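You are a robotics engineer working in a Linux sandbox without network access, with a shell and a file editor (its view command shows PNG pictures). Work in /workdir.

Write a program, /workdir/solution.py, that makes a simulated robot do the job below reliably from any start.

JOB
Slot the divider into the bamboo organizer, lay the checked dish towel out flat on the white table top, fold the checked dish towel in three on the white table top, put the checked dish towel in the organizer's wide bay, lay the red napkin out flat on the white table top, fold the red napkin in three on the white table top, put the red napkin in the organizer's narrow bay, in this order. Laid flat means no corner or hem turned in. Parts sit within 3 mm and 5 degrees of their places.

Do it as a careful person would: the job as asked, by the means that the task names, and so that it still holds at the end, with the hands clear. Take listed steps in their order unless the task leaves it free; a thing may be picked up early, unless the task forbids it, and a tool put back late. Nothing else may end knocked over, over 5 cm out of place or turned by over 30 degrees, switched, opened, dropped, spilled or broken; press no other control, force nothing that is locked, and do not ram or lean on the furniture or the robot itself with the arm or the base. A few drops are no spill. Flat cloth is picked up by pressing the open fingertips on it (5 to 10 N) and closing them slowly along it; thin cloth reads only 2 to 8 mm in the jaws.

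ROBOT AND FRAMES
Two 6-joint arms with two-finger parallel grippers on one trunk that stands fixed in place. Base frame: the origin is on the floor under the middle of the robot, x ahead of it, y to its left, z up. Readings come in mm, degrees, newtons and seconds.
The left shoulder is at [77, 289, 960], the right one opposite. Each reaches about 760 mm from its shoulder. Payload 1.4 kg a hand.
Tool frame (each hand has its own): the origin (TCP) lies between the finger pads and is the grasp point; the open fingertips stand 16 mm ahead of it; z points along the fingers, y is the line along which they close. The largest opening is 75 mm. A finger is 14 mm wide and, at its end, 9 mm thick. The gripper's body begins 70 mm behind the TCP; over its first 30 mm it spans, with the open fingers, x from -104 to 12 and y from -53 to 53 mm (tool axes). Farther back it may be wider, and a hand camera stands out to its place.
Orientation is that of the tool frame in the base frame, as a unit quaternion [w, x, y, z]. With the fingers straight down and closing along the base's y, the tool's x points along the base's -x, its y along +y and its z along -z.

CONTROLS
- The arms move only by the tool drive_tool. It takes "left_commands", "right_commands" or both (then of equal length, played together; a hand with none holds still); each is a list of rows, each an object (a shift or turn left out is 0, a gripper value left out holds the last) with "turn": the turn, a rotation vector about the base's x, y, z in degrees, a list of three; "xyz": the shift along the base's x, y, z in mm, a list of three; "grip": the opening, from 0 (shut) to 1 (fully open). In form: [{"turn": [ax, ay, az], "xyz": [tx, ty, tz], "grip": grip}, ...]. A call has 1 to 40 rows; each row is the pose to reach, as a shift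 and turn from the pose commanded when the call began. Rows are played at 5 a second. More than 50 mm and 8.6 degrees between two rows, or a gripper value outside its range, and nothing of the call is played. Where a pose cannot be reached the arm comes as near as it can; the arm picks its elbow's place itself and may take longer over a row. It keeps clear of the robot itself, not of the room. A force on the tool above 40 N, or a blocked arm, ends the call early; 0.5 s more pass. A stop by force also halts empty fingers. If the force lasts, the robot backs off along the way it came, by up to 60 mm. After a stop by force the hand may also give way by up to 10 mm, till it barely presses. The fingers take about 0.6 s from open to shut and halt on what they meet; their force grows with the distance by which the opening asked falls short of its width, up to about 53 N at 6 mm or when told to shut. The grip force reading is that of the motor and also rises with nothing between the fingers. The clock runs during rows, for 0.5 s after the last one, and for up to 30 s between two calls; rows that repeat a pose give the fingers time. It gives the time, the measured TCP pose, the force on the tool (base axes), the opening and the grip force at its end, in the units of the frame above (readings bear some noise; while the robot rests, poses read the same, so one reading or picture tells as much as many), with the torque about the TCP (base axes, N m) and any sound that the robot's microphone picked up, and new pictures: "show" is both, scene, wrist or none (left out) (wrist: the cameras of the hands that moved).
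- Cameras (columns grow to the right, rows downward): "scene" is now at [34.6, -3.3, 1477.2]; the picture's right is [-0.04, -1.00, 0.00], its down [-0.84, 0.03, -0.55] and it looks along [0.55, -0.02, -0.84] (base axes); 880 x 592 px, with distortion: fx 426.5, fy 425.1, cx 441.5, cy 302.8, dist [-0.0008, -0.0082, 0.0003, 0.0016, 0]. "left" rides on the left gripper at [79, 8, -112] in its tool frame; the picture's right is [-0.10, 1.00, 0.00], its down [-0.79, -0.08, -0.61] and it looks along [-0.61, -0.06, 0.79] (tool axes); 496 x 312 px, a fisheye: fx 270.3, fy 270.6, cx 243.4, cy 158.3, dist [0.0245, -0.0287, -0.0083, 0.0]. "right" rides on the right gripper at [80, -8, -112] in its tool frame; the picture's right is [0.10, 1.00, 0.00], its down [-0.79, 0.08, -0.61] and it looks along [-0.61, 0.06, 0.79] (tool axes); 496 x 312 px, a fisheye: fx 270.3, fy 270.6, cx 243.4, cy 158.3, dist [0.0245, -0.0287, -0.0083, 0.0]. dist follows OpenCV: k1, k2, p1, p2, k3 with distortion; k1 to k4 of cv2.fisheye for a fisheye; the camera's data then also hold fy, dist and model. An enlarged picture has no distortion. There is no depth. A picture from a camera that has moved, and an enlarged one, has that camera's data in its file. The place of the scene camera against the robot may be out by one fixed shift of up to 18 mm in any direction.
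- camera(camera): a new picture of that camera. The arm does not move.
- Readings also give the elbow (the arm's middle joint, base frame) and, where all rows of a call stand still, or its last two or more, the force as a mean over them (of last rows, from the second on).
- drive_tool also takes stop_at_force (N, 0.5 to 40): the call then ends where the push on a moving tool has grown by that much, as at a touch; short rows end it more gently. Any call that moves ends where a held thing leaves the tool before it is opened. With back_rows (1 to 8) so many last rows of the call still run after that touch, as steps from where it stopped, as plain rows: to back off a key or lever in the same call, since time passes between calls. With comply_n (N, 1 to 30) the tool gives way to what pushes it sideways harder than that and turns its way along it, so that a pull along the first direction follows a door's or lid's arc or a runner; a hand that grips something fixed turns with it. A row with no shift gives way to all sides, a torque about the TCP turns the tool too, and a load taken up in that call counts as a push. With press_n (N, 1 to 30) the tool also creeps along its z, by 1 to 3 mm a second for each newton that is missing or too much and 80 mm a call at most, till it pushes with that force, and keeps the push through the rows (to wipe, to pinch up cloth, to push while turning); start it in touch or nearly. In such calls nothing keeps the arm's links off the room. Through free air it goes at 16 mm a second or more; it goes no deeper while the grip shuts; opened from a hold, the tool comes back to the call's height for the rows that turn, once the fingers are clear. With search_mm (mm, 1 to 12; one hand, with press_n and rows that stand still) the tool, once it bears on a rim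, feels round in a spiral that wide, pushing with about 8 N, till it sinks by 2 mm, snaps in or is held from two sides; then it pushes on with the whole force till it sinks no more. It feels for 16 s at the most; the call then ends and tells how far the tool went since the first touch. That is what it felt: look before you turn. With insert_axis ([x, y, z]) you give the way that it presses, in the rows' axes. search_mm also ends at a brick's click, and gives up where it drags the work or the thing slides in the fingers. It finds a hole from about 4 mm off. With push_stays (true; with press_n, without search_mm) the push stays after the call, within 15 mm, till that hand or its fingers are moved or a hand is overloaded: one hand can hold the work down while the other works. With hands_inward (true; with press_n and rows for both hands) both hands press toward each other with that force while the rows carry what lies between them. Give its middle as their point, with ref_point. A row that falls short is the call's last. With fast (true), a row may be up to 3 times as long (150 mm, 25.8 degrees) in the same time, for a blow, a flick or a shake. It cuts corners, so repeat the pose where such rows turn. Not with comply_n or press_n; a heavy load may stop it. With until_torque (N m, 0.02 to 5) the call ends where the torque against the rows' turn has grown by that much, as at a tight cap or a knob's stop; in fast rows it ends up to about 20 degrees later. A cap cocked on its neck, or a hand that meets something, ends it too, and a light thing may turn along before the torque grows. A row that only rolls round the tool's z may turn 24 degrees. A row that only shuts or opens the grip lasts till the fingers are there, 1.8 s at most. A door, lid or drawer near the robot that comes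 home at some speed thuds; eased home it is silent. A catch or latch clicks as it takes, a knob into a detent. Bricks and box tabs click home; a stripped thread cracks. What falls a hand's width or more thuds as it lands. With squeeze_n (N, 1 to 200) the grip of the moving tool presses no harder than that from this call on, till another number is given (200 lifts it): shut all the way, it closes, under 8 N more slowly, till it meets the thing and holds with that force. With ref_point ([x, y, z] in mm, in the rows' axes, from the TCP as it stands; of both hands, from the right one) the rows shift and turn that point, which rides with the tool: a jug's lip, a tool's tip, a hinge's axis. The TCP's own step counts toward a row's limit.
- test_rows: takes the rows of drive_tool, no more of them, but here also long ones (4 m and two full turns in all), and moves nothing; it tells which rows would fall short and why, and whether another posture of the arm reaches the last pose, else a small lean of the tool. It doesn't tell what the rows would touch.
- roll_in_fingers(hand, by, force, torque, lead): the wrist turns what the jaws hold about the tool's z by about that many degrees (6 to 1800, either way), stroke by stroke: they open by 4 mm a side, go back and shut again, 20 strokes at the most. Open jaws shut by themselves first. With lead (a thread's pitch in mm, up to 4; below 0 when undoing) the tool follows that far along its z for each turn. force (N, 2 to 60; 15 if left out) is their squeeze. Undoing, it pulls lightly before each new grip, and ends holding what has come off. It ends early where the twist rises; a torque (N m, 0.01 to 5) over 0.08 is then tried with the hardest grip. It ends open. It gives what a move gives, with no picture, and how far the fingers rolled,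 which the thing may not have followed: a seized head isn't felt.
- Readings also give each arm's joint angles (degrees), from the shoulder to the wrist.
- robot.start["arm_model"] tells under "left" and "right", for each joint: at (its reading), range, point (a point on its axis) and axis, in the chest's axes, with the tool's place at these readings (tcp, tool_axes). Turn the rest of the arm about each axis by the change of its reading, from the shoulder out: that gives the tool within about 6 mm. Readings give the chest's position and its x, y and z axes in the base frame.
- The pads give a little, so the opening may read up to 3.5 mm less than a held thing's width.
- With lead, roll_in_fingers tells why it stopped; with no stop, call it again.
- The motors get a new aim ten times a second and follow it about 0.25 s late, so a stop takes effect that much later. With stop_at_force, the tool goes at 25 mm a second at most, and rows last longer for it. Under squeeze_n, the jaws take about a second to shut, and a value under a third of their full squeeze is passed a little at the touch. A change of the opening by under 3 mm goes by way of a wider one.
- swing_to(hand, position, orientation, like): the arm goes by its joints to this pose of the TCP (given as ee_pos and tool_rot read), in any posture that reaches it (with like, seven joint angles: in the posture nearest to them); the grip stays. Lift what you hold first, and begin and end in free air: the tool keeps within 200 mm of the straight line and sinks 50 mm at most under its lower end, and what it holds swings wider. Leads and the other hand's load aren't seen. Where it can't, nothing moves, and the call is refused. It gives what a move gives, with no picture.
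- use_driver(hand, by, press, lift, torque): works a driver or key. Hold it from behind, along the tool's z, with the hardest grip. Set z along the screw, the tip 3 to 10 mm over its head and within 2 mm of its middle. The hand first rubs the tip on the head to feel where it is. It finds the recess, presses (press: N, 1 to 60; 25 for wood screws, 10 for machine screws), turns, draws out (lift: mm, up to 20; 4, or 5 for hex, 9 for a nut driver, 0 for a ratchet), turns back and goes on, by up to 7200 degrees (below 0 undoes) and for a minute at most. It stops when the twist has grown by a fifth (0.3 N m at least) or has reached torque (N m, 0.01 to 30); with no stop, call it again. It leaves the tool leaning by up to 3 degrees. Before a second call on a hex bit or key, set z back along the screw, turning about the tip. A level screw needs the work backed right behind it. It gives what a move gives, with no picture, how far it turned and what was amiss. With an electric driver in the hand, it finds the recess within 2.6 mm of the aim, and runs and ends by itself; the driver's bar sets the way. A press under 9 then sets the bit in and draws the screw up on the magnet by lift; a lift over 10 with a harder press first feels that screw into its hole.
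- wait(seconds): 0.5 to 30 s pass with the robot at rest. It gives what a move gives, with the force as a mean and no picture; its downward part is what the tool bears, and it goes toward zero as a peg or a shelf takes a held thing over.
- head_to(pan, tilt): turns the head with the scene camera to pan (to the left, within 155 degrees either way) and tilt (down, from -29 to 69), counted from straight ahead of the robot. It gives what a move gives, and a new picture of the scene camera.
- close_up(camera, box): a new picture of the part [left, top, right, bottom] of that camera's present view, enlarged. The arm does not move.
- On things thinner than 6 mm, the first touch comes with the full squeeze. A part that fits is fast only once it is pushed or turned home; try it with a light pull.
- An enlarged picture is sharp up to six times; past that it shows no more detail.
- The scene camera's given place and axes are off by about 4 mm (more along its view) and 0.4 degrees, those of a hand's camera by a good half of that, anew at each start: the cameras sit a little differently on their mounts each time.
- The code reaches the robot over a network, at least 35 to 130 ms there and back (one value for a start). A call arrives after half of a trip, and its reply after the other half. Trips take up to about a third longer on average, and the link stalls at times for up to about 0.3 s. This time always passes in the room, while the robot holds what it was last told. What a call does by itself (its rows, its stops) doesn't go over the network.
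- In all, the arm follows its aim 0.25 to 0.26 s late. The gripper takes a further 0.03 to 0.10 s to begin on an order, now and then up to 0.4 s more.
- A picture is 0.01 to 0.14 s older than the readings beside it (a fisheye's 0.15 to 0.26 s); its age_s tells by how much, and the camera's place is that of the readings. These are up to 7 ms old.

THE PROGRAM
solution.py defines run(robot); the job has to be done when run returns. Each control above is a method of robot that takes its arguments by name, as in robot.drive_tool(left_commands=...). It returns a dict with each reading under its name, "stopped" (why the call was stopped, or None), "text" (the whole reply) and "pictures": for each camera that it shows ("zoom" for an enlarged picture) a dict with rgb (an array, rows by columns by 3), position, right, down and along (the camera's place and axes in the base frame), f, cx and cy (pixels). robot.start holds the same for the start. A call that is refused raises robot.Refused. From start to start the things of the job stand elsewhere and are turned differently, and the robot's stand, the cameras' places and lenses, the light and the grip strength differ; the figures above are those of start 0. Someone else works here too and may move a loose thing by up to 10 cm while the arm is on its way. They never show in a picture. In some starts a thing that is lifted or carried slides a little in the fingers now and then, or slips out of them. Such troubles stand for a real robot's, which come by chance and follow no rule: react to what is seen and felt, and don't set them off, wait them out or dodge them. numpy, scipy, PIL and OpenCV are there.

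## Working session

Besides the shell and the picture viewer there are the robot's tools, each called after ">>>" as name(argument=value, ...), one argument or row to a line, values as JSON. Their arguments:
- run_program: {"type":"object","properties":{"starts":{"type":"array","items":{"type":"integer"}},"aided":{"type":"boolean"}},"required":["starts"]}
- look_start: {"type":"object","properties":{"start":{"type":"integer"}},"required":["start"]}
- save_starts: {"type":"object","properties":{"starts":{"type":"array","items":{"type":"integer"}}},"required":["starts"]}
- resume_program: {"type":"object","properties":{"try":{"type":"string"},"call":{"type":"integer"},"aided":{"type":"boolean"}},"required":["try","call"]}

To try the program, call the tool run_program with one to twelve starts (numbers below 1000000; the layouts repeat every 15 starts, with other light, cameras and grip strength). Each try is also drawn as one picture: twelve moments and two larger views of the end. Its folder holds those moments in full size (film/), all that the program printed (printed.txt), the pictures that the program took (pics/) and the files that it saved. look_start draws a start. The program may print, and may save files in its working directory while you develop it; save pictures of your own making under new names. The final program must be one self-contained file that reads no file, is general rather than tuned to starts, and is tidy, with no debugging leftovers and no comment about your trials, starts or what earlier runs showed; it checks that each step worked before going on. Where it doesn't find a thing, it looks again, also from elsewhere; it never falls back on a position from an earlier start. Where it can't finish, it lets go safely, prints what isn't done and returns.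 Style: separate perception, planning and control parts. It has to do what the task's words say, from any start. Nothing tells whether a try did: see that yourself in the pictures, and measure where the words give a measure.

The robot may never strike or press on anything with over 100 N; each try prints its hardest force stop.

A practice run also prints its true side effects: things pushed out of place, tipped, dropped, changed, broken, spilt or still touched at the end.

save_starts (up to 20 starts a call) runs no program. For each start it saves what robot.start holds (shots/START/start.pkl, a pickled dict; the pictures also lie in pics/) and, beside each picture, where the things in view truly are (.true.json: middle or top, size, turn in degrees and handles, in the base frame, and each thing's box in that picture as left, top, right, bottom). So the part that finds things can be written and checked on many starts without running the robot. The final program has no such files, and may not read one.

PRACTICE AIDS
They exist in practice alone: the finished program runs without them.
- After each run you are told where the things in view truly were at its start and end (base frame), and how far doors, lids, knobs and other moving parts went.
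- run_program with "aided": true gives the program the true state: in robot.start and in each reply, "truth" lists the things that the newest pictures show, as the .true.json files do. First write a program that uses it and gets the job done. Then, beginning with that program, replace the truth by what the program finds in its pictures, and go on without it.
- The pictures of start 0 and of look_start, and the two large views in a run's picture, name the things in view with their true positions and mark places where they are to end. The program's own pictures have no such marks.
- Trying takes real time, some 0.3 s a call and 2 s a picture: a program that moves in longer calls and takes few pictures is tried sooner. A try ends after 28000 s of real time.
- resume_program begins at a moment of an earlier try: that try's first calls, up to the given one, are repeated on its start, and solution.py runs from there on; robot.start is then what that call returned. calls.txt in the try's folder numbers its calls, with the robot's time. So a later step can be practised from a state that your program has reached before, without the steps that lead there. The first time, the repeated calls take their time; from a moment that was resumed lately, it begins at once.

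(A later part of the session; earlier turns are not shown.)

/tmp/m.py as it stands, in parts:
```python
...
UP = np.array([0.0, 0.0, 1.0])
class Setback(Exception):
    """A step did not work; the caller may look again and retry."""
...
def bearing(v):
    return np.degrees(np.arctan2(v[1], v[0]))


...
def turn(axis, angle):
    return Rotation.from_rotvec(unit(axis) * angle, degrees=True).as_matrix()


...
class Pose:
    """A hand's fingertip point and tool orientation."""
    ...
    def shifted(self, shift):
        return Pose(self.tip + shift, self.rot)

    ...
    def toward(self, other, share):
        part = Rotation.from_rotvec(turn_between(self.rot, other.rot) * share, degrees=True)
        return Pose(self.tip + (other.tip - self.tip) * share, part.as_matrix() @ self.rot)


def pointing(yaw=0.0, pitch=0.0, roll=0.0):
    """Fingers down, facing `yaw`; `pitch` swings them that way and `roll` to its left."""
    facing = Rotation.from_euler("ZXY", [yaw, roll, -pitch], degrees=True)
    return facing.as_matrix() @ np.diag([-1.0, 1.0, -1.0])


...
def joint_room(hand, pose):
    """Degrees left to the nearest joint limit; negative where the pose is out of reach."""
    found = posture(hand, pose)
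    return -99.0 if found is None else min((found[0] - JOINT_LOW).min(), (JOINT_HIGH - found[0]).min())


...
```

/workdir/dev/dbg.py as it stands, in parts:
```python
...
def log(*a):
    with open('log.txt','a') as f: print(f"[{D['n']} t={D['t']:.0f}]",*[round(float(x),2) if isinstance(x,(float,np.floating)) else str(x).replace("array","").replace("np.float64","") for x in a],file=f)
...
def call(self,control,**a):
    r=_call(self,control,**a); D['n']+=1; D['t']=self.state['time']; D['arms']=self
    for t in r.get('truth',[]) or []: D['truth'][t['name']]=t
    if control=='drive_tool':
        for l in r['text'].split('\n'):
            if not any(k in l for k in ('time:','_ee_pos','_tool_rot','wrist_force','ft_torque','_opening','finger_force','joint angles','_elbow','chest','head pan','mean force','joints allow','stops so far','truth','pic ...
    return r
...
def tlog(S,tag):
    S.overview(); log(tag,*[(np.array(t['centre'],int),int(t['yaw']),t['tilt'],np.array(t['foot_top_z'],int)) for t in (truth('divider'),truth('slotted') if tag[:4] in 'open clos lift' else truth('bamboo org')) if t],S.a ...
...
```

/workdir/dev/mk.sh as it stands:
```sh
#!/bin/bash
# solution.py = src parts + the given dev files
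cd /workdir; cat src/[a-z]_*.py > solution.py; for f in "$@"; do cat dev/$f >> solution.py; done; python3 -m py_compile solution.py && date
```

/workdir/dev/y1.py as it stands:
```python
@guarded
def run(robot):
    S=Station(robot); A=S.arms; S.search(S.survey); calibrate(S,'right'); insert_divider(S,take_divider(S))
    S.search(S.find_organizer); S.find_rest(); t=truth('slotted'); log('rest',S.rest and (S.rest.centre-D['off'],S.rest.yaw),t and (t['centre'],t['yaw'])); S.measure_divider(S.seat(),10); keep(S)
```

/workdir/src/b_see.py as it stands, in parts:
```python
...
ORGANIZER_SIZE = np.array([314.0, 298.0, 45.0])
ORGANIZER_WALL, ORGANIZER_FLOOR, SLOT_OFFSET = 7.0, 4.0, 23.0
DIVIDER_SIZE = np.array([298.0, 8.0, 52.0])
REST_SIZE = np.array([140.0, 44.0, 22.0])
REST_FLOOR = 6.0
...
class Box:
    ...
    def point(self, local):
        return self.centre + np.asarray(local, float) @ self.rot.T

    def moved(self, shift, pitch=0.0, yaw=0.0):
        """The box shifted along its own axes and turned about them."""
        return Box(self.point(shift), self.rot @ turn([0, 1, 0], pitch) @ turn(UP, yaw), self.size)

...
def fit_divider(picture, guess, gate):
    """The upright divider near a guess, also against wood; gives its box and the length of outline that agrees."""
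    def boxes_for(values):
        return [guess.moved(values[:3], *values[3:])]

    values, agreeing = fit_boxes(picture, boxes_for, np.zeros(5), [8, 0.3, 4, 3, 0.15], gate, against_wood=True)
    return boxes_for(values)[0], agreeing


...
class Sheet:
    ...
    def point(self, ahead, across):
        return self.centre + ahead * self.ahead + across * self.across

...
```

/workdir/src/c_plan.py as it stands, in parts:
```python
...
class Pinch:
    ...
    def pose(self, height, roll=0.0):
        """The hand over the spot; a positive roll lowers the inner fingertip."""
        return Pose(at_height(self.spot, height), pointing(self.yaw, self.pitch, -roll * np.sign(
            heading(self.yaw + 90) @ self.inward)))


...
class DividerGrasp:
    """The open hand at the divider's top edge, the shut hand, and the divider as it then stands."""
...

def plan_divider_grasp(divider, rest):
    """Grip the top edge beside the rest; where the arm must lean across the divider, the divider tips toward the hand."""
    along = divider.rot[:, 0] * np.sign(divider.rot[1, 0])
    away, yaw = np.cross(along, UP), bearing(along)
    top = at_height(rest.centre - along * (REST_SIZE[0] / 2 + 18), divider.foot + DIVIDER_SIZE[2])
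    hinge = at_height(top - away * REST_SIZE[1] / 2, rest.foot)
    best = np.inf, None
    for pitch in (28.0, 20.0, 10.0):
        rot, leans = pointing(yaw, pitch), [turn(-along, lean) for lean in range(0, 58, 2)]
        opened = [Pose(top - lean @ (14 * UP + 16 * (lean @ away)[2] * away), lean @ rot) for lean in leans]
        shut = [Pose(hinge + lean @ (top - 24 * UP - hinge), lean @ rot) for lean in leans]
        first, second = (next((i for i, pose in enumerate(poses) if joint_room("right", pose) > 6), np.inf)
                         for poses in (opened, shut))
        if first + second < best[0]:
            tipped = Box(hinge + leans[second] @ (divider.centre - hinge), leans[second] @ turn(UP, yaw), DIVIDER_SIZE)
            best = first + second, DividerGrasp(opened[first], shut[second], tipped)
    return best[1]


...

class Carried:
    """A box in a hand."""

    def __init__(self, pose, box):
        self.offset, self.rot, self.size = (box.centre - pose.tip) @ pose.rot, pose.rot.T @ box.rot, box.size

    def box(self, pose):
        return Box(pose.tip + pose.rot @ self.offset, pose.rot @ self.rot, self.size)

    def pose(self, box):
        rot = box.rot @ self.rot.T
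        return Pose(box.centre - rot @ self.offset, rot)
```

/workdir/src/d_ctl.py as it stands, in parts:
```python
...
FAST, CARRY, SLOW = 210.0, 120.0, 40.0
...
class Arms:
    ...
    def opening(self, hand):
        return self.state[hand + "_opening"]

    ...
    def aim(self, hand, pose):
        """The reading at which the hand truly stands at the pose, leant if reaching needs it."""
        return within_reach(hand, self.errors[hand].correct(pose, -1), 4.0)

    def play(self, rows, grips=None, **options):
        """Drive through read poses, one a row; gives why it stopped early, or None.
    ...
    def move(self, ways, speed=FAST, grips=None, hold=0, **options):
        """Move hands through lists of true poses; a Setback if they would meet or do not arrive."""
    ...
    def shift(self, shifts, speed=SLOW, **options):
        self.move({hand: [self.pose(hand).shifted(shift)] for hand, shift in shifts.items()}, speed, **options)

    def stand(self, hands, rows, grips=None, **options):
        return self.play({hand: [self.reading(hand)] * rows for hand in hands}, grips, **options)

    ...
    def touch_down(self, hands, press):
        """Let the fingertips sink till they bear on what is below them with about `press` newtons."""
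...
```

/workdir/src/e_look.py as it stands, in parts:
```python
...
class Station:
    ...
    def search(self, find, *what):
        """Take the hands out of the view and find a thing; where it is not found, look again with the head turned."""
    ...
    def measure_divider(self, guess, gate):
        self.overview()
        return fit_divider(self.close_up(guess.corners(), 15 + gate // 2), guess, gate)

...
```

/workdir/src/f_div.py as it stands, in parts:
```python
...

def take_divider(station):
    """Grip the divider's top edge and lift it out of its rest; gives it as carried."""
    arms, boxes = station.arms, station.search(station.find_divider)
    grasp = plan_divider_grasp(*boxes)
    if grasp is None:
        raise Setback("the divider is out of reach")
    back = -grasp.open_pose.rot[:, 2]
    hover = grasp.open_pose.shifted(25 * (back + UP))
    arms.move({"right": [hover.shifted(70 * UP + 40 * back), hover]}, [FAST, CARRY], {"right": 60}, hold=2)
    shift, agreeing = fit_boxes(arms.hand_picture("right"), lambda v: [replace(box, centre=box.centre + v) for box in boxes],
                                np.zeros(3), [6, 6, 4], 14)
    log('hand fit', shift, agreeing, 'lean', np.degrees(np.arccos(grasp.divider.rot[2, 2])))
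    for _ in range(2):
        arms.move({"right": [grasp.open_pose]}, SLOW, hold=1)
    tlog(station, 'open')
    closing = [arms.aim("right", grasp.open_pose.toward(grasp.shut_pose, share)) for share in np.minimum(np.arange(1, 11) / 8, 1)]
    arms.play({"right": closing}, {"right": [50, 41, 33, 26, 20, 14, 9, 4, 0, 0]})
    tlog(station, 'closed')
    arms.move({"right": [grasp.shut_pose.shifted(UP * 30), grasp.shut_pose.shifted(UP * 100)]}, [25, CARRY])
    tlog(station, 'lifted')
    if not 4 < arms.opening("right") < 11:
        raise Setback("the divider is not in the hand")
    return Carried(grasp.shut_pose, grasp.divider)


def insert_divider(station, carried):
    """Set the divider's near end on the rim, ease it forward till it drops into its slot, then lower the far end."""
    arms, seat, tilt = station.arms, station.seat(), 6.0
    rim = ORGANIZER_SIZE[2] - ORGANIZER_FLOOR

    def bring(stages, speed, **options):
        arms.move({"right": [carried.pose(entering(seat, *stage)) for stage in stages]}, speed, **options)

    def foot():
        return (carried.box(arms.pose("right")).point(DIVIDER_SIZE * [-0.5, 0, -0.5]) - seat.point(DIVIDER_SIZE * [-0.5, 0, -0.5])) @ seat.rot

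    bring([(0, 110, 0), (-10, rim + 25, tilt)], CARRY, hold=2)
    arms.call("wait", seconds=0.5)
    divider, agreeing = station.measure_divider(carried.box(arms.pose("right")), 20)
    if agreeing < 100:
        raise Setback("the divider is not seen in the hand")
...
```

```bash
cd /workdir && python3 - <<'E'
p='/workdir/src/c_plan.py'; s=open(p).read()
a=s.index('def plan_divider_grasp'); b=s.index('class Carried')
s=s[:a]+'''def plan_divider_grasp(divider):
    """Grip the top edge near its middle; where the arm must lean across the divider, this tips toward the hand."""
    along = divider.rot[:, 0] * np.sign(divider.rot[1, 0])
    away, yaw = np.cross(along, UP), bearing(along)
    leans = [turn(-along, lean) for lean in range(0, 58, 2)]
    best = np.inf, None
    for pitch, offset in product((28.0, 20.0), (0.0, 12.0, 24.0)):
        rot, top = pointing(yaw, pitch), divider.point([0, 0, DIVIDER_SIZE[2] / 2]) - along * offset
        hinge = top - away * REST_SIZE[1] / 2 - UP * (DIVIDER_SIZE[2] + REST_FLOOR)
        opened = [Pose(top - lean @ (13 * UP + 10 * (lean @ away)[2] * away), lean @ rot) for lean in leans]
        shut = [Pose(hinge + lean @ (top - 23 * UP - hinge), lean @ rot) for lean in leans]
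        first, second = (next((i for i, pose in enumerate(poses) if joint_room("right", pose) > 5), np.inf)
                         for poses in (opened, shut))
        if first + second + offset / 10 < best[0]:
            tipped = Box(hinge + leans[second] @ (divider.centre - hinge), leans[second] @ turn(UP, yaw), DIVIDER_SIZE)
            best = first + second + offset / 10, DividerGrasp(opened[first], shut[second], tipped)
    return best[1]


'''+s[b:]
open(p,'w').write(s)
p='/workdir/src/b_see.py'; s=open(p).read()
s=s.replace("np.zeros(5), [8, 0.3, 4, 3, 0.15], gate","np.zeros(5), [8, 1.0, 0.2, 0.1, 0.4], gate").replace("ORGANIZER_WALL, ORGANIZER_FLOOR, SLOT_OFFSET = 7.0, 4.0, 23.0","ORGANIZER_WALL, ORGANIZER_FLOOR, SLOT_OFFSET = 7.0, 5.0, 23.0")
open(p,'w').write(s)
p='/workdir/src/f_div.py'; s=open(p).read()
s=s[:s.index('def take_divider')]+'''def take_divider(station):
    """Grip the divider's top edge and lift it out of its rest; gives it as carried."""
    arms, boxes = station.arms, station.search(station.find_divider)
    grasp = plan_divider_grasp(boxes[0])
    if grasp is None:
        raise Setback("the divider is out of reach")
    back = -grasp.open_pose.rot[:, 2]
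    hover = grasp.open_pose.shifted(25 * (back + UP))
    arms.move({"right": [hover.shifted(70 * UP + 40 * back), hover]}, [FAST, CARRY], {"right": 46}, hold=2)
    log('lean', np.degrees(np.arccos(grasp.divider.rot[2, 2])))
    for _ in range(2):
        arms.move({"right": [grasp.open_pose]}, SLOW, hold=1)
    tlog(station, 'open')
    closing = [arms.aim("right", grasp.open_pose.toward(grasp.shut_pose, share)) for share in np.minimum(np.arange(1, 13) / 6, 1)]
    arms.play({"right": closing}, {"right": [42, 38, 34, 30, 26, 22, 22, 17, 12, 6, 0, 0]})
    tlog(station, 'closed')
    arms.move({"right": [grasp.shut_pose.shifted(UP * 30), grasp.shut_pose.shifted(UP * 100)]}, [25, CARRY])
    tlog(station, 'lifted')
    if not 4 < arms.opening("right") < 11:
        raise Setback("the divider is not in the hand")
    return Carried(grasp.shut_pose, grasp.divider)


def insert_divider(station, carried):
    """Level the divider on the organizer's floor, line it up over the slot and ease it down to the floor."""
    arms, seat = station.arms, station.seat()
    rim = ORGANIZER_SIZE[2] - ORGANIZER_FLOOR

    def bring(place, offsets, speed, **options):
        arms.move({"right": [carried.pose(place.moved(offset)) for offset in offsets]}, speed, **options)

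    def offset_from(place):
        return (carried.box(arms.pose("right")).centre - place.centre) @ place.rot

    slantwise = seat.moved([0, -station.slot * SLOT_OFFSET, 0], yaw=40)
    bring(slantwise, [(0, 0, 110), (0, 0, 12)], CARRY, hold=1)
    arms.touch_down(["right"], 6)
    tlog(station, f'floor {offset_from(slantwise)}')
    carried = Carried(arms.pose("right"), slantwise.moved(offset_from(slantwise) * [1, 1, 0]))
    bring(slantwise, [(0, 0, rim + 25)], CARRY)
    bring(seat, [(0, 0, rim + 20), (0, 0, rim + 10)], [CARRY, SLOW], hold=2)
    arms.call("wait", seconds=0.5)
    divider, agreeing = station.measure_divider(carried.box(arms.pose("right")), 20)
    if agreeing < 100:
        raise Setback("the divider is not seen in the hand")
    carried = Carried(arms.pose("right"), divider)
    for height in (7, 3):
        bring(seat, [(0, 0, rim + height)], SLOW, hold=1)
    tlog(station, f'over {offset_from(seat)}')
    bring(seat, [(0, 0, rim - 4)] + [(3.5 * (-1) ** i, 0, rim - 4 - 2 * i) for i in range(7)] + [(0, 0, rim - 20)], 15, hold=1)
    tlog(station, f'wiggled {offset_from(seat)}')
    bring(seat, [(0, 0, 12)], 20)
    arms.touch_down(["right"], 6)
    tlog(station, f'pressed {offset_from(seat)}')
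    arms.stand(["right"], 2, {"right": 30})
    arms.shift({"right": UP * 50}, 80)
    tlog(station, 'released')
'''
open(p,'w').write(s)
E
sed -i 's/; S.measure_divider(S.seat(),10)//' dev/y1.py; dev/mk.sh dbg.py y1.py
cat > dev/lg.sh <<'E'
#!/bin/bash
# lg.sh run regex [starts]
r=$1; x=$2; shift 2; cd /workdir/runs
for d in ${@:-$(ls -d ${r}_start* | sed 's/.*start//' | sort -n)}; do echo "== $d"; grep -v '^\s' ${r}_start$d/log.txt | grep -E "$x" | sed 's/(\[ *485 -322 *762\]), 0, 0, (\[740 785\])/O/; s/(\[/[/g; s/\])/]/g; s/  */ /g' | cut -c1-${W:-175}; done
E
chmod +x dev/lg.sh
```

```text
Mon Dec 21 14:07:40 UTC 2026
```

>>> run_program(
  starts=[101,202,303,404,808,606,1010,1111],
  aided=true,
)

```text
start 101: the program ran to its end; ended at 88 s after 58 calls; force stops 0; side effects: none; picture: runs/031_start101/film.png
truly, at the start (base frame, mm): bamboo divider middle [722.0, -64.0, 772.0], turned -88.0 degrees; checked dish towel middle [470.0, 50.0, 759.0]; white table top top [635.0, -22.0, 740.0], turned 90.0 degrees; organizer's wide bay top [485.0, -260.0, 744.0], turned 0.0 degrees; red napkin middle [466.0, 354.0, 762.0]; organizer's narrow bay top [485.0, -406.0, 744.0], turned 0.0 degrees; bamboo organizer middle [485.0, -322.0, 762.0], turned 0.0 degrees
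truly, at the end (base frame, mm): bamboo divider middle [499.0, -348.0, 792.0], turned -179.0 degrees; checked dish towel middle [470.0, 50.0, 759.0]; white table top top [635.0, -22.0, 740.0], turned 90.0 degrees; organizer's wide bay top [485.0, -260.0, 744.0], turned 0.0 degrees; red napkin middle [466.0, 354.0, 762.0]; organizer's narrow bay top [485.0, -406.0, 744.0], turned 0.0 degrees; bamboo organizer middle [485.0, -322.0, 762.0], turned 0.0 degrees

start 202: the program ran to its end; ended at 57 s after 33 calls; force stops 0; side effects: divider rest is still touched; linen divider is still touched; picture: runs/031_start202/film.png
truly, at the start (base frame, mm): bamboo divider middle [704.0, -12.0, 772.0], turned -117.0 degrees; checked dish towel middle [470.0, 50.0, 759.0]; white table top top [635.0, -22.0, 740.0], turned 90.0 degrees; organizer's wide bay top [485.0, -260.0, 744.0], turned 0.0 degrees; red napkin middle [466.0, 354.0, 762.0]; organizer's narrow bay top [485.0, -406.0, 744.0], turned 0.0 degrees; bamboo organizer middle [485.0, -322.0, 762.0], turned 0.0 degrees
truly, at the end (base frame, mm): bamboo divider middle [682.0, 2.0, 862.0], turned -115.0 degrees; checked dish towel middle [470.0, 50.0, 759.0]; white table top top [635.0, -22.0, 740.0], turned 90.0 degrees; organizer's wide bay top [485.0, -260.0, 744.0], turned 0.0 degrees; red napkin middle [466.0, 354.0, 762.0]; organizer's narrow bay top [485.0, -406.0, 744.0], turned 0.0 degrees; slotted rest middle [694.0, -2.0, 845.0], turned -115.0 degrees; bamboo organizer middle [485.0, -322.0, 762.0], turned 0.0 degrees
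EXC

start 303: the program ran to its end; ended at 85 s after 58 calls; force stops 0; side effects: none; picture: runs/031_start303/film.png
truly, at the start (base frame, mm): bamboo divider middle [653.0, 1.0, 772.0], turned -86.0 degrees; checked dish towel middle [470.0, 49.0, 759.0]; white table top top [635.0, -22.0, 740.0], turned 90.0 degrees; organizer's wide bay top [485.0, -261.0, 744.0], turned 0.0 degrees; red napkin middle [466.0, 353.0, 762.0]; organizer's narrow bay top [485.0, -407.0, 744.0], turned 0.0 degrees; bamboo organizer middle [485.0, -322.0, 762.0], turned 0.0 degrees; slotted rest middle [653.0, 1.0, 751.0], turned -86.0 degrees
truly, at the end (base frame, mm): bamboo divider middle [495.0, -346.0, 791.0], turned -180.0 degrees; checked dish towel middle [470.0, 49.0, 759.0]; white table top top [635.0, -22.0, 740.0], turned 90.0 degrees; organizer's wide bay top [485.0, -260.0, 744.0], turned 0.0 degrees; red napkin middle [466.0, 353.0, 762.0]; organizer's narrow bay top [485.0, -406.0, 744.0], turned 0.0 degrees; bamboo organizer middle [485.0, -322.0, 762.0], turned 0.0 degrees

start 404: the program ran to its end; ended at 86 s after 58 calls; force stops 0; side effects: none; picture: runs/031_start404/film.png
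truly, at the start (base frame, mm): bamboo divider middle [673.0, -45.0, 772.0], turned -90.0 degrees; checked dish towel middle [470.0, 49.0, 759.0]; white table top top [635.0, -22.0, 740.0], turned 90.0 degrees; organizer's wide bay top [485.0, -261.0, 744.0], turned 0.0 degrees; red napkin middle [466.0, 353.0, 762.0]; organizer's narrow bay top [485.0, -407.0, 744.0], turned 0.0 degrees; bamboo organizer middle [485.0, -322.0, 762.0], turned 0.0 degrees
truly, at the end (base frame, mm): bamboo divider middle [488.0, -346.0, 782.0], turned -180.0 degrees; checked dish towel middle [470.0, 49.0, 759.0]; white table top top [635.0, -22.0, 740.0], turned 90.0 degrees; organizer's wide bay top [488.0, -261.0, 744.0], turned 0.0 degrees; red napkin middle [466.0, 353.0, 762.0]; organizer's narrow bay top [488.0, -407.0, 744.0], turned 0.0 degrees; bamboo organizer middle [488.0, -322.0, 762.0], turned 0.0 degrees

start 808: the program ran to its end; ended at 82 s after 58 calls; force stops 0; side effects: none; picture: runs/031_start808/film.png
truly, at the start (base frame, mm): bamboo divider middle [693.0, 1.0, 772.0], turned -64.0 degrees; checked dish towel middle [470.0, 49.0, 759.0]; white table top top [635.0, -22.0, 740.0], turned 90.0 degrees; organizer's wide bay top [485.0, -261.0, 744.0], turned 0.0 degrees; red napkin middle [466.0, 353.0, 762.0]; organizer's narrow bay top [485.0, -407.0, 744.0], turned 0.0 degrees; bamboo organizer middle [485.0, -322.0, 762.0], turned 0.0 degrees; slotted rest middle [693.0, 1.0, 751.0], turned -64.0 degrees
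truly, at the end (base frame, mm): bamboo divider middle [494.0, -347.0, 791.0], turned -180.0 degrees; checked dish towel middle [470.0, 49.0, 759.0]; white table top top [635.0, -22.0, 740.0], turned 90.0 degrees; organizer's wide bay top [493.0, -262.0, 744.0], turned 0.0 degrees; red napkin middle [466.0, 353.0, 762.0]; organizer's narrow bay top [494.0, -408.0, 744.0], turned 0.0 degrees; bamboo organizer middle [494.0, -323.0, 762.0], turned 0.0 degrees

start 606: the program ran to its end; ended at 83 s after 57 calls; force stops 0; side effects: none; picture: runs/031_start606/film.png
truly, at the start (base frame, mm): bamboo divider middle [610.0, 18.0, 772.0], turned -91.0 degrees; checked dish towel middle [470.0, 49.0, 759.0]; white table top top [635.0, -22.0, 740.0], turned 90.0 degrees; organizer's wide bay top [485.0, -261.0, 744.0], turned 0.0 degrees; red napkin middle [466.0, 353.0, 762.0]; organizer's narrow bay top [485.0, -407.0, 744.0], turned 0.0 degrees; bamboo organizer middle [485.0, -322.0, 762.0], turned 0.0 degrees; slotted rest middle [610.0, 18.0, 751.0], turned -91.0 degrees
truly, at the end (base frame, mm): bamboo divider middle [489.0, -345.0, 790.0], turned -180.0 degrees; checked dish towel middle [470.0, 49.0, 759.0]; white table top top [635.0, -22.0, 740.0], turned 90.0 degrees; organizer's wide bay top [489.0, -261.0, 744.0], turned 0.0 degrees; red napkin middle [466.0, 353.0, 762.0]; organizer's narrow bay top [490.0, -407.0, 744.0], turned 0.0 degrees; bamboo organizer middle [489.0, -322.0, 762.0], turned 0.0 degrees

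start 1010: the program ran to its end; ended at 87 s after 58 calls; force stops 0; side effects: none; picture: runs/031_start1010/film.png
truly, at the start (base frame, mm): bamboo divider middle [650.0, 34.0, 772.0], turned -70.0 degrees; checked dish towel middle [470.0, 49.0, 759.0]; white table top top [635.0, -22.0, 740.0], turned 90.0 degrees; organizer's wide bay top [485.0, -261.0, 744.0], turned 0.0 degrees; red napkin middle [466.0, 353.0, 762.0]; organizer's narrow bay top [485.0, -407.0, 744.0], turned 0.0 degrees; bamboo organizer middle [485.0, -322.0, 762.0], turned 0.0 degrees; slotted rest middle [650.0, 34.0, 751.0], turned -70.0 degrees
truly, at the end (base frame, mm): bamboo divider middle [489.0, -345.0, 782.0], turned -180.0 degrees; checked dish towel middle [470.0, 49.0, 759.0]; white table top top [635.0, -22.0, 740.0], turned 90.0 degrees; organizer's wide bay top [490.0, -261.0, 744.0], turned 0.0 degrees; red napkin middle [466.0, 353.0, 762.0]; organizer's narrow bay top [490.0, -407.0, 744.0], turned 0.0 degrees; bamboo organizer middle [490.0, -322.0, 762.0], turned 0.0 degrees

start 1111: the program ran to its end; ended at 88 s after 57 calls; force stops 0; side effects: none; picture: runs/031_start1111/film.png
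truly, at the start (base frame, mm): bamboo divider middle [677.0, 41.0, 772.0], turned -92.0 degrees; checked dish towel middle [470.0, 49.0, 759.0]; white table top top [635.0, -22.0, 740.0], turned 90.0 degrees; organizer's wide bay top [485.0, -261.0, 744.0], turned 0.0 degrees; red napkin middle [466.0, 353.0, 762.0]; organizer's narrow bay top [485.0, -407.0, 744.0], turned 0.0 degrees; bamboo organizer middle [485.0, -322.0, 762.0], turned 0.0 degrees
truly, at the end (base frame, mm): bamboo divider middle [488.0, -346.0, 781.0], turned -180.0 degrees; checked dish towel middle [470.0, 49.0, 759.0]; white table top top [635.0, -22.0, 740.0], turned 90.0 degrees; organizer's wide bay top [488.0, -261.0, 744.0], turned 0.0 degrees; red napkin middle [466.0, 353.0, 762.0]; organizer's narrow bay top [488.0, -407.0, 744.0], turned 0.0 degrees; bamboo organizer middle [488.0, -322.0, 762.0], turned 0.0 degrees
```

```bash
cd /workdir && dev/lg.sh 031 'closed|lifted|floor|fit|over|wigg|pressed|SETB|rest|!'
```

```text
== 101
[32 t=53] closed ([700, -61, 777], -88, 32, [753, 802]) ([711, -61, 759], -88, 24, [740, 778]) [3.6 1. 1.4] 7.7
[34 t=56] lifted ([692, -64, 872], -89, 32, [848, 897]) ([703, -64, 751], -90, 0, [740, 762]) [-7.4 -1.9 -0.6] 7.7
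[38 t=64] floor [ 1.3 -0.9 5.8] ([ 495, -322, 771], -140, 0, [745, 797]) ([ 485, -322, 762], 0, 0, [740, 785]) [-1.4 -0.2 8.3] 7.7
[43 t=70] divider fit [ 1.6 1.6 -0. ] 245.89 meas [ 486.5 -341.7 821.4] -0.08 0.02 true [492.0, -346.0, 820.0] -180.0 [793.0, 848.0]
[46 t=73] over [ 1.7 0.9 42.2] ([ 493, -348, 812], -179, 0, [785, 839]) ([ 485, -322, 762], 0, 0, [740, 785]) [-1.6 1. 1. ] 7.7
[48 t=78] wiggled [ 4.4 0.8 20.4] ([ 499, -348, 793], -179, 8, [747, 839]) ([ 485, -322, 762], 0, 0, [740, 785]) [-0.8 0.5 0.4] 7.7
[51 t=81] pressed [ 4.1 -0.8 18.1] ([ 499, -348, 792], -179, 8, [744, 839]) ([ 485, -322, 762], 0, 0, [740, 785]) [-2.9 0.4 6.1] 7.7
[58 t=88] rest ([702.7, -62.5, 751. ], (-89.4183961666437)) [703.0, -64.0, 751.0], -90.0)
== 202
[31 t=54] closed ([691, -1, 777], -115, 36, [754, 801]) ([702, -6, 760], -115, 26, [740, 779]) [-1.3 -0.9 3.7] 15.0
[33 t=57] lifted ([682, 2, 862], -115, 36, [834, 890]) ([694, -2, 845], -115, 26, [823, 866]) [ 4.6 1.5 -2.9] 15.0
[33 t=57] SETBACK the divider is not in the hand
== 303
[32 t=51] closed ([636, 1, 777], -87, 28, [752, 803]) ([646, 2, 758], -87, 20, [740, 776]) [ 0.9 0.7 -0.7] 7.6
[34 t=54] lifted ([634, 1, 877], -87, 27, [851, 903]) ([643, 1, 751], -87, 0, [740, 762]) [ 2.5 1.3 -0.2] 7.6
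[38 t=62] floor [ 0.5 2.2 -5.2] ([ 491, -315, 771], -140, 0, [745, 797]) ([ 485, -322, 762], 0, 0, [740, 785]) [-2.7 -0.9 10.3] 7.6
[43 t=67] divider fit [ 4.2 1.2 -0. ] 292.74 meas [ 489. -343.4 822.6] -0.62 -0.15 true [493.0, -345.0, 821.0] -180.0 [794.0, 848.0]
[46 t=70] over [ 1. -0.1 42. ] ([ 489, -345, 812], 180, 0, [785, 838]) ([ 485, -322, 762], 0, 0, [740, 785]) [-1.1 0.1 -0.1] 7.6
[48 t=75] wiggled [ 5.1 -0.7 22.2] ([ 495, -346, 794], -180, 7, [750, 838]) ([ 485, -322, 762], 0, 0, [740, 785]) [-0.5 0.3 1. ] 7.6
[51 t=78] pressed [ 4.6 -1.4 17.1] ([ 495, -346, 791], -180, 8, [744, 838]) ([ 485, -322, 762], 0, 0, [740, 785]) [0.5 0.9 6.7] 7.6
[58 t=84] rest ([646.7, -1.8, 751. ], (-86.89070657926506)) [643.0, 1.0, 751.0], -87.0)
== 404
[31 t=51] closed ([652, -44, 777], -89, 28, [752, 802]) ([661, -44, 758], -89, 20, [740, 776]) [0.7 0.4 1.2] 7.7
[33 t=54] lifted ([649, -43, 869], -89, 30, [843, 895]) ([658, -46, 751], -89, 0, [740, 762]) [ 6.7 1.2 -1.3] 7.7
[38 t=63] floor [-0.2 -3.5 -5. ] ([ 489, -319, 771], -140, 1, [745, 797]) ([ 485, -322, 762], 0, 0, [740, 785]) [-1.6 -0.2 7.4] 7.7
[43 t=68] divider fit [ 2.3 1.7 -0.1] 447.17 meas [ 486.9 -342.6 821.9] 0.48 -0.31 true [488.0, -344.0, 820.0] -179.0 [792.0, 848.0]
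[46 t=71] over [ 0.5 -0.3 41.3] ([ 486, -345, 811], -180, 1, [784, 837]) ([ 485, -322, 762], 0, 0, [740, 785]) [-2.1 0.2 0.5] 7.7
[48 t=77] wiggled [ 1.4 0.6 18. ] ([ 487, -346, 790], -180, 5, [752, 828]) ([ 488, -322, 762], 0, 0, [740, 785]) [-0.4 -0.5 0.6] 7.7
[51 t=80] pressed [ 1.5 -1.3 9.6] ([ 488, -346, 782], -180, 4, [746, 818]) ([ 488, -322, 762], 0, 0, [740, 785]) [-1. 0.4 6.6] 7.7
[58 t=86] rest ([658.8, -45. , 751. ], (-89.2783478614088)) [658.0, -46.0, 751.0], -89.0)
== 606
[32 t=51] closed ([608, 21, 775], -92, 19, [749, 801]) ([614, 20, 755], -92, 10, [740, 770]) [0.2 1.1 3.8] 7.8
[34 t=53] lifted ([599, 18, 858], -92, 17, [830, 885]) ([606, 17, 751], -92, 0, [740, 762]) [ 6.4 4.4 -0.4] 7.8
[37 t=60] floor [1. 2.2 2.6] ([ 482, -316, 771], -140, 0, [745, 797]) ([ 485, -322, 762], 0, 0, [740, 785]) [-1.8 -0.6 7. ] 7.8
[42 t=65] divider fit [-2.3 2.9 -0.1] 422.55 meas [ 483.3 -342.5 823.1] 0.73 0.07 true [485.0, -343.0, 821.0] -179.0 [795.0, 847.0]
[45 t=68] over [ 1.6 0.6 41.1] ([ 487, -344, 810], -180, 0, [784, 836]) ([ 485, -322, 762], 0, 0, [740, 785]) [-0.5 0.5 0. ] 7.8
[47 t=73] wiggled [ 2.1 -0.3 19. ] ([ 489, -345, 792], -180, 6, [750, 834]) ([ 489, -322, 762], 0, 0, [740, 785]) [0.7 0.2 0.2] 7.8
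[50 t=76] pressed [ 2.1 0.8 15.1] ([ 489, -345, 789], -180, 7, [745, 834]) ([ 489, -322, 762], 0, 0, [740, 785]) [-2.7 -0.8 6.2] 7.8
[57 t=82] rest ([606.6, 18.3, 751. ], (87.87856240536051)) [606.0, 17.0, 751.0], -92.0)
== 808
[31 t=47] closed ([676, -5, 778], -63, 38, [755, 801]) ([688, 0, 761], -63, 31, [740, 781]) [-3.7 -2.4 0.8] 7.0
[33 t=50] lifted ([673, -7, 860], -64, 41, [838, 882]) ([680, -3, 751], -64, 0, [740, 762]) [ 7.4 2.8 -1. ] 7.0
[38 t=59] floor [0.1 1.6 1.3] ([ 489, -316, 771], -140, 1, [745, 797]) ([ 485, -322, 762], 0, 0, [740, 785]) [-1. -0.1 6.4] 7.0
[43 t=64] divider fit [ 4. 3.2 -0.1] 320.46 meas [ 488.2 -339.2 822.6] -0.11 -0.04 true [491.0, -341.0, 821.0] -179.0 [794.0, 848.0]
[46 t=67] over [-0.9 0.1 41.3] ([ 486, -346, 811], 180, 1, [784, 837]) ([ 485, -322, 762], 0, 0, [740, 785]) [0.3 1. 1. ] 7.0
[48 t=72] wiggled [ 5.9 0.2 24. ] ([ 495, -347, 796], -180, 5, [757, 835]) ([ 494, -323, 762], 0, 0, [740, 785]) [-1.4 1.3 2.8] 7.0
[51 t=76] pressed [ 4.6 0.9 17.5] ([ 494, -347, 791], -180, 7, [747, 834]) ([ 494, -323, 762], 0, 0, [740, 785]) [-3.8 0.2 5.8] 7.0
[58 t=82] rest ([682.3, -4.7, 751. ], (-63.823627703787686)) [680.0, -3.0, 751.0], -64.0)
== 1010
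[32 t=53] closed ([630, 30, 777], -71, 29, [752, 802]) ([640, 33, 758], -71, 21, [740, 776]) [-1. -0.9 0.9] 7.8
[34 t=56] lifted ([615, 23, 858], -71, 26, [830, 887]) ([644, 34, 751], -67, 0, [740, 762]) [-5.9 -3.5 -2.1] 7.8
[38 t=64] floor [ 3.3 -0.4 -2.9] ([ 497, -315, 771], -140, 0, [745, 797]) ([ 485, -322, 762], 0, 0, [740, 785]) [-2.1 0.1 8.3] 7.8
[43 t=69] divider fit [ 5.9 -2.4 -0. ] 332.99 meas [ 491.3 -346.1 821.5] -0.7 -0.37 true [494.0, -346.0, 820.0] 180.0 [792.0, 847.0]
[46 t=72] over [ 1.3 1.3 42.6] ([ 489, -344, 811], 180, 0, [785, 838]) ([ 485, -322, 762], 0, 0, [740, 785]) [-0.8 -0.2 0. ] 7.8
[48 t=77] wiggled [ 0.1 0.2 18.3] ([ 489, -345, 790], -180, 5, [752, 827]) ([ 490, -322, 762], 0, 0, [740, 785]) [-0.4 -0.1 0.5] 7.8
[51 t=80] pressed [ 0.5 0.6 10.7] ([ 489, -345, 783], -180, 4, [746, 819]) ([ 490, -322, 762], 0, 0, [740, 785]) [-2.1 0.6 6.9] 7.8
[58 t=86] rest ([649.1, 33.1, 751. ], (-67.29142281788316)) [644.0, 34.0, 751.0], -67.0)
== 1111
[31 t=54] closed ([655, 46, 777], -92, 29, [752, 802]) ([665, 46, 758], -92, 21, [740, 776]) [2. 1. 2.2] 7.6
[33 t=57] lifted ([651, 44, 868], -92, 31, [840, 896]) ([658, 43, 751], -93, 0, [740, 762]) [ 5.3 3.4 -1.3] 7.6
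[37 t=65] floor [ 3.1 -1.9 -2.3] ([ 493, -318, 771], -140, 1, [745, 797]) ([ 485, -322, 762], 0, 0, [740, 785]) [-2.8 0.7 8.8] 7.6
[42 t=71] divider fit [ 4.2 0.9 -0.1] 470.92 meas [ 488.8 -344.2 823.8] 0.16 0.04 true [490.0, -346.0, 822.0] -180.0 [796.0, 848.0]
[45 t=73] over [-0.3 -0.7 42.5] ([ 486, -346, 812], -180, 1, [785, 838]) ([ 485, -322, 762], 0, 0, [740, 785]) [-2.4 0.3 -0.5] 7.6
[47 t=79] wiggled [ 0.3 -0.4 19.5] ([ 488, -346, 791], -180, 4, [756, 827]) ([ 488, -322, 762], 0, 0, [740, 785]) [0. 0.2 0.6] 7.6
[50 t=82] pressed [0.8 0.4 8.8] ([ 488, -346, 781], -180, 4, [746, 817]) ([ 488, -322, 762], 0, 0, [740, 785]) [-3.3 0.9 5.6] 7.6
[57 t=87] rest ([657.3, 43.8, 751. ], (87.45907831266456)) [658.0, 43.0, 751.0], -93.0)
```

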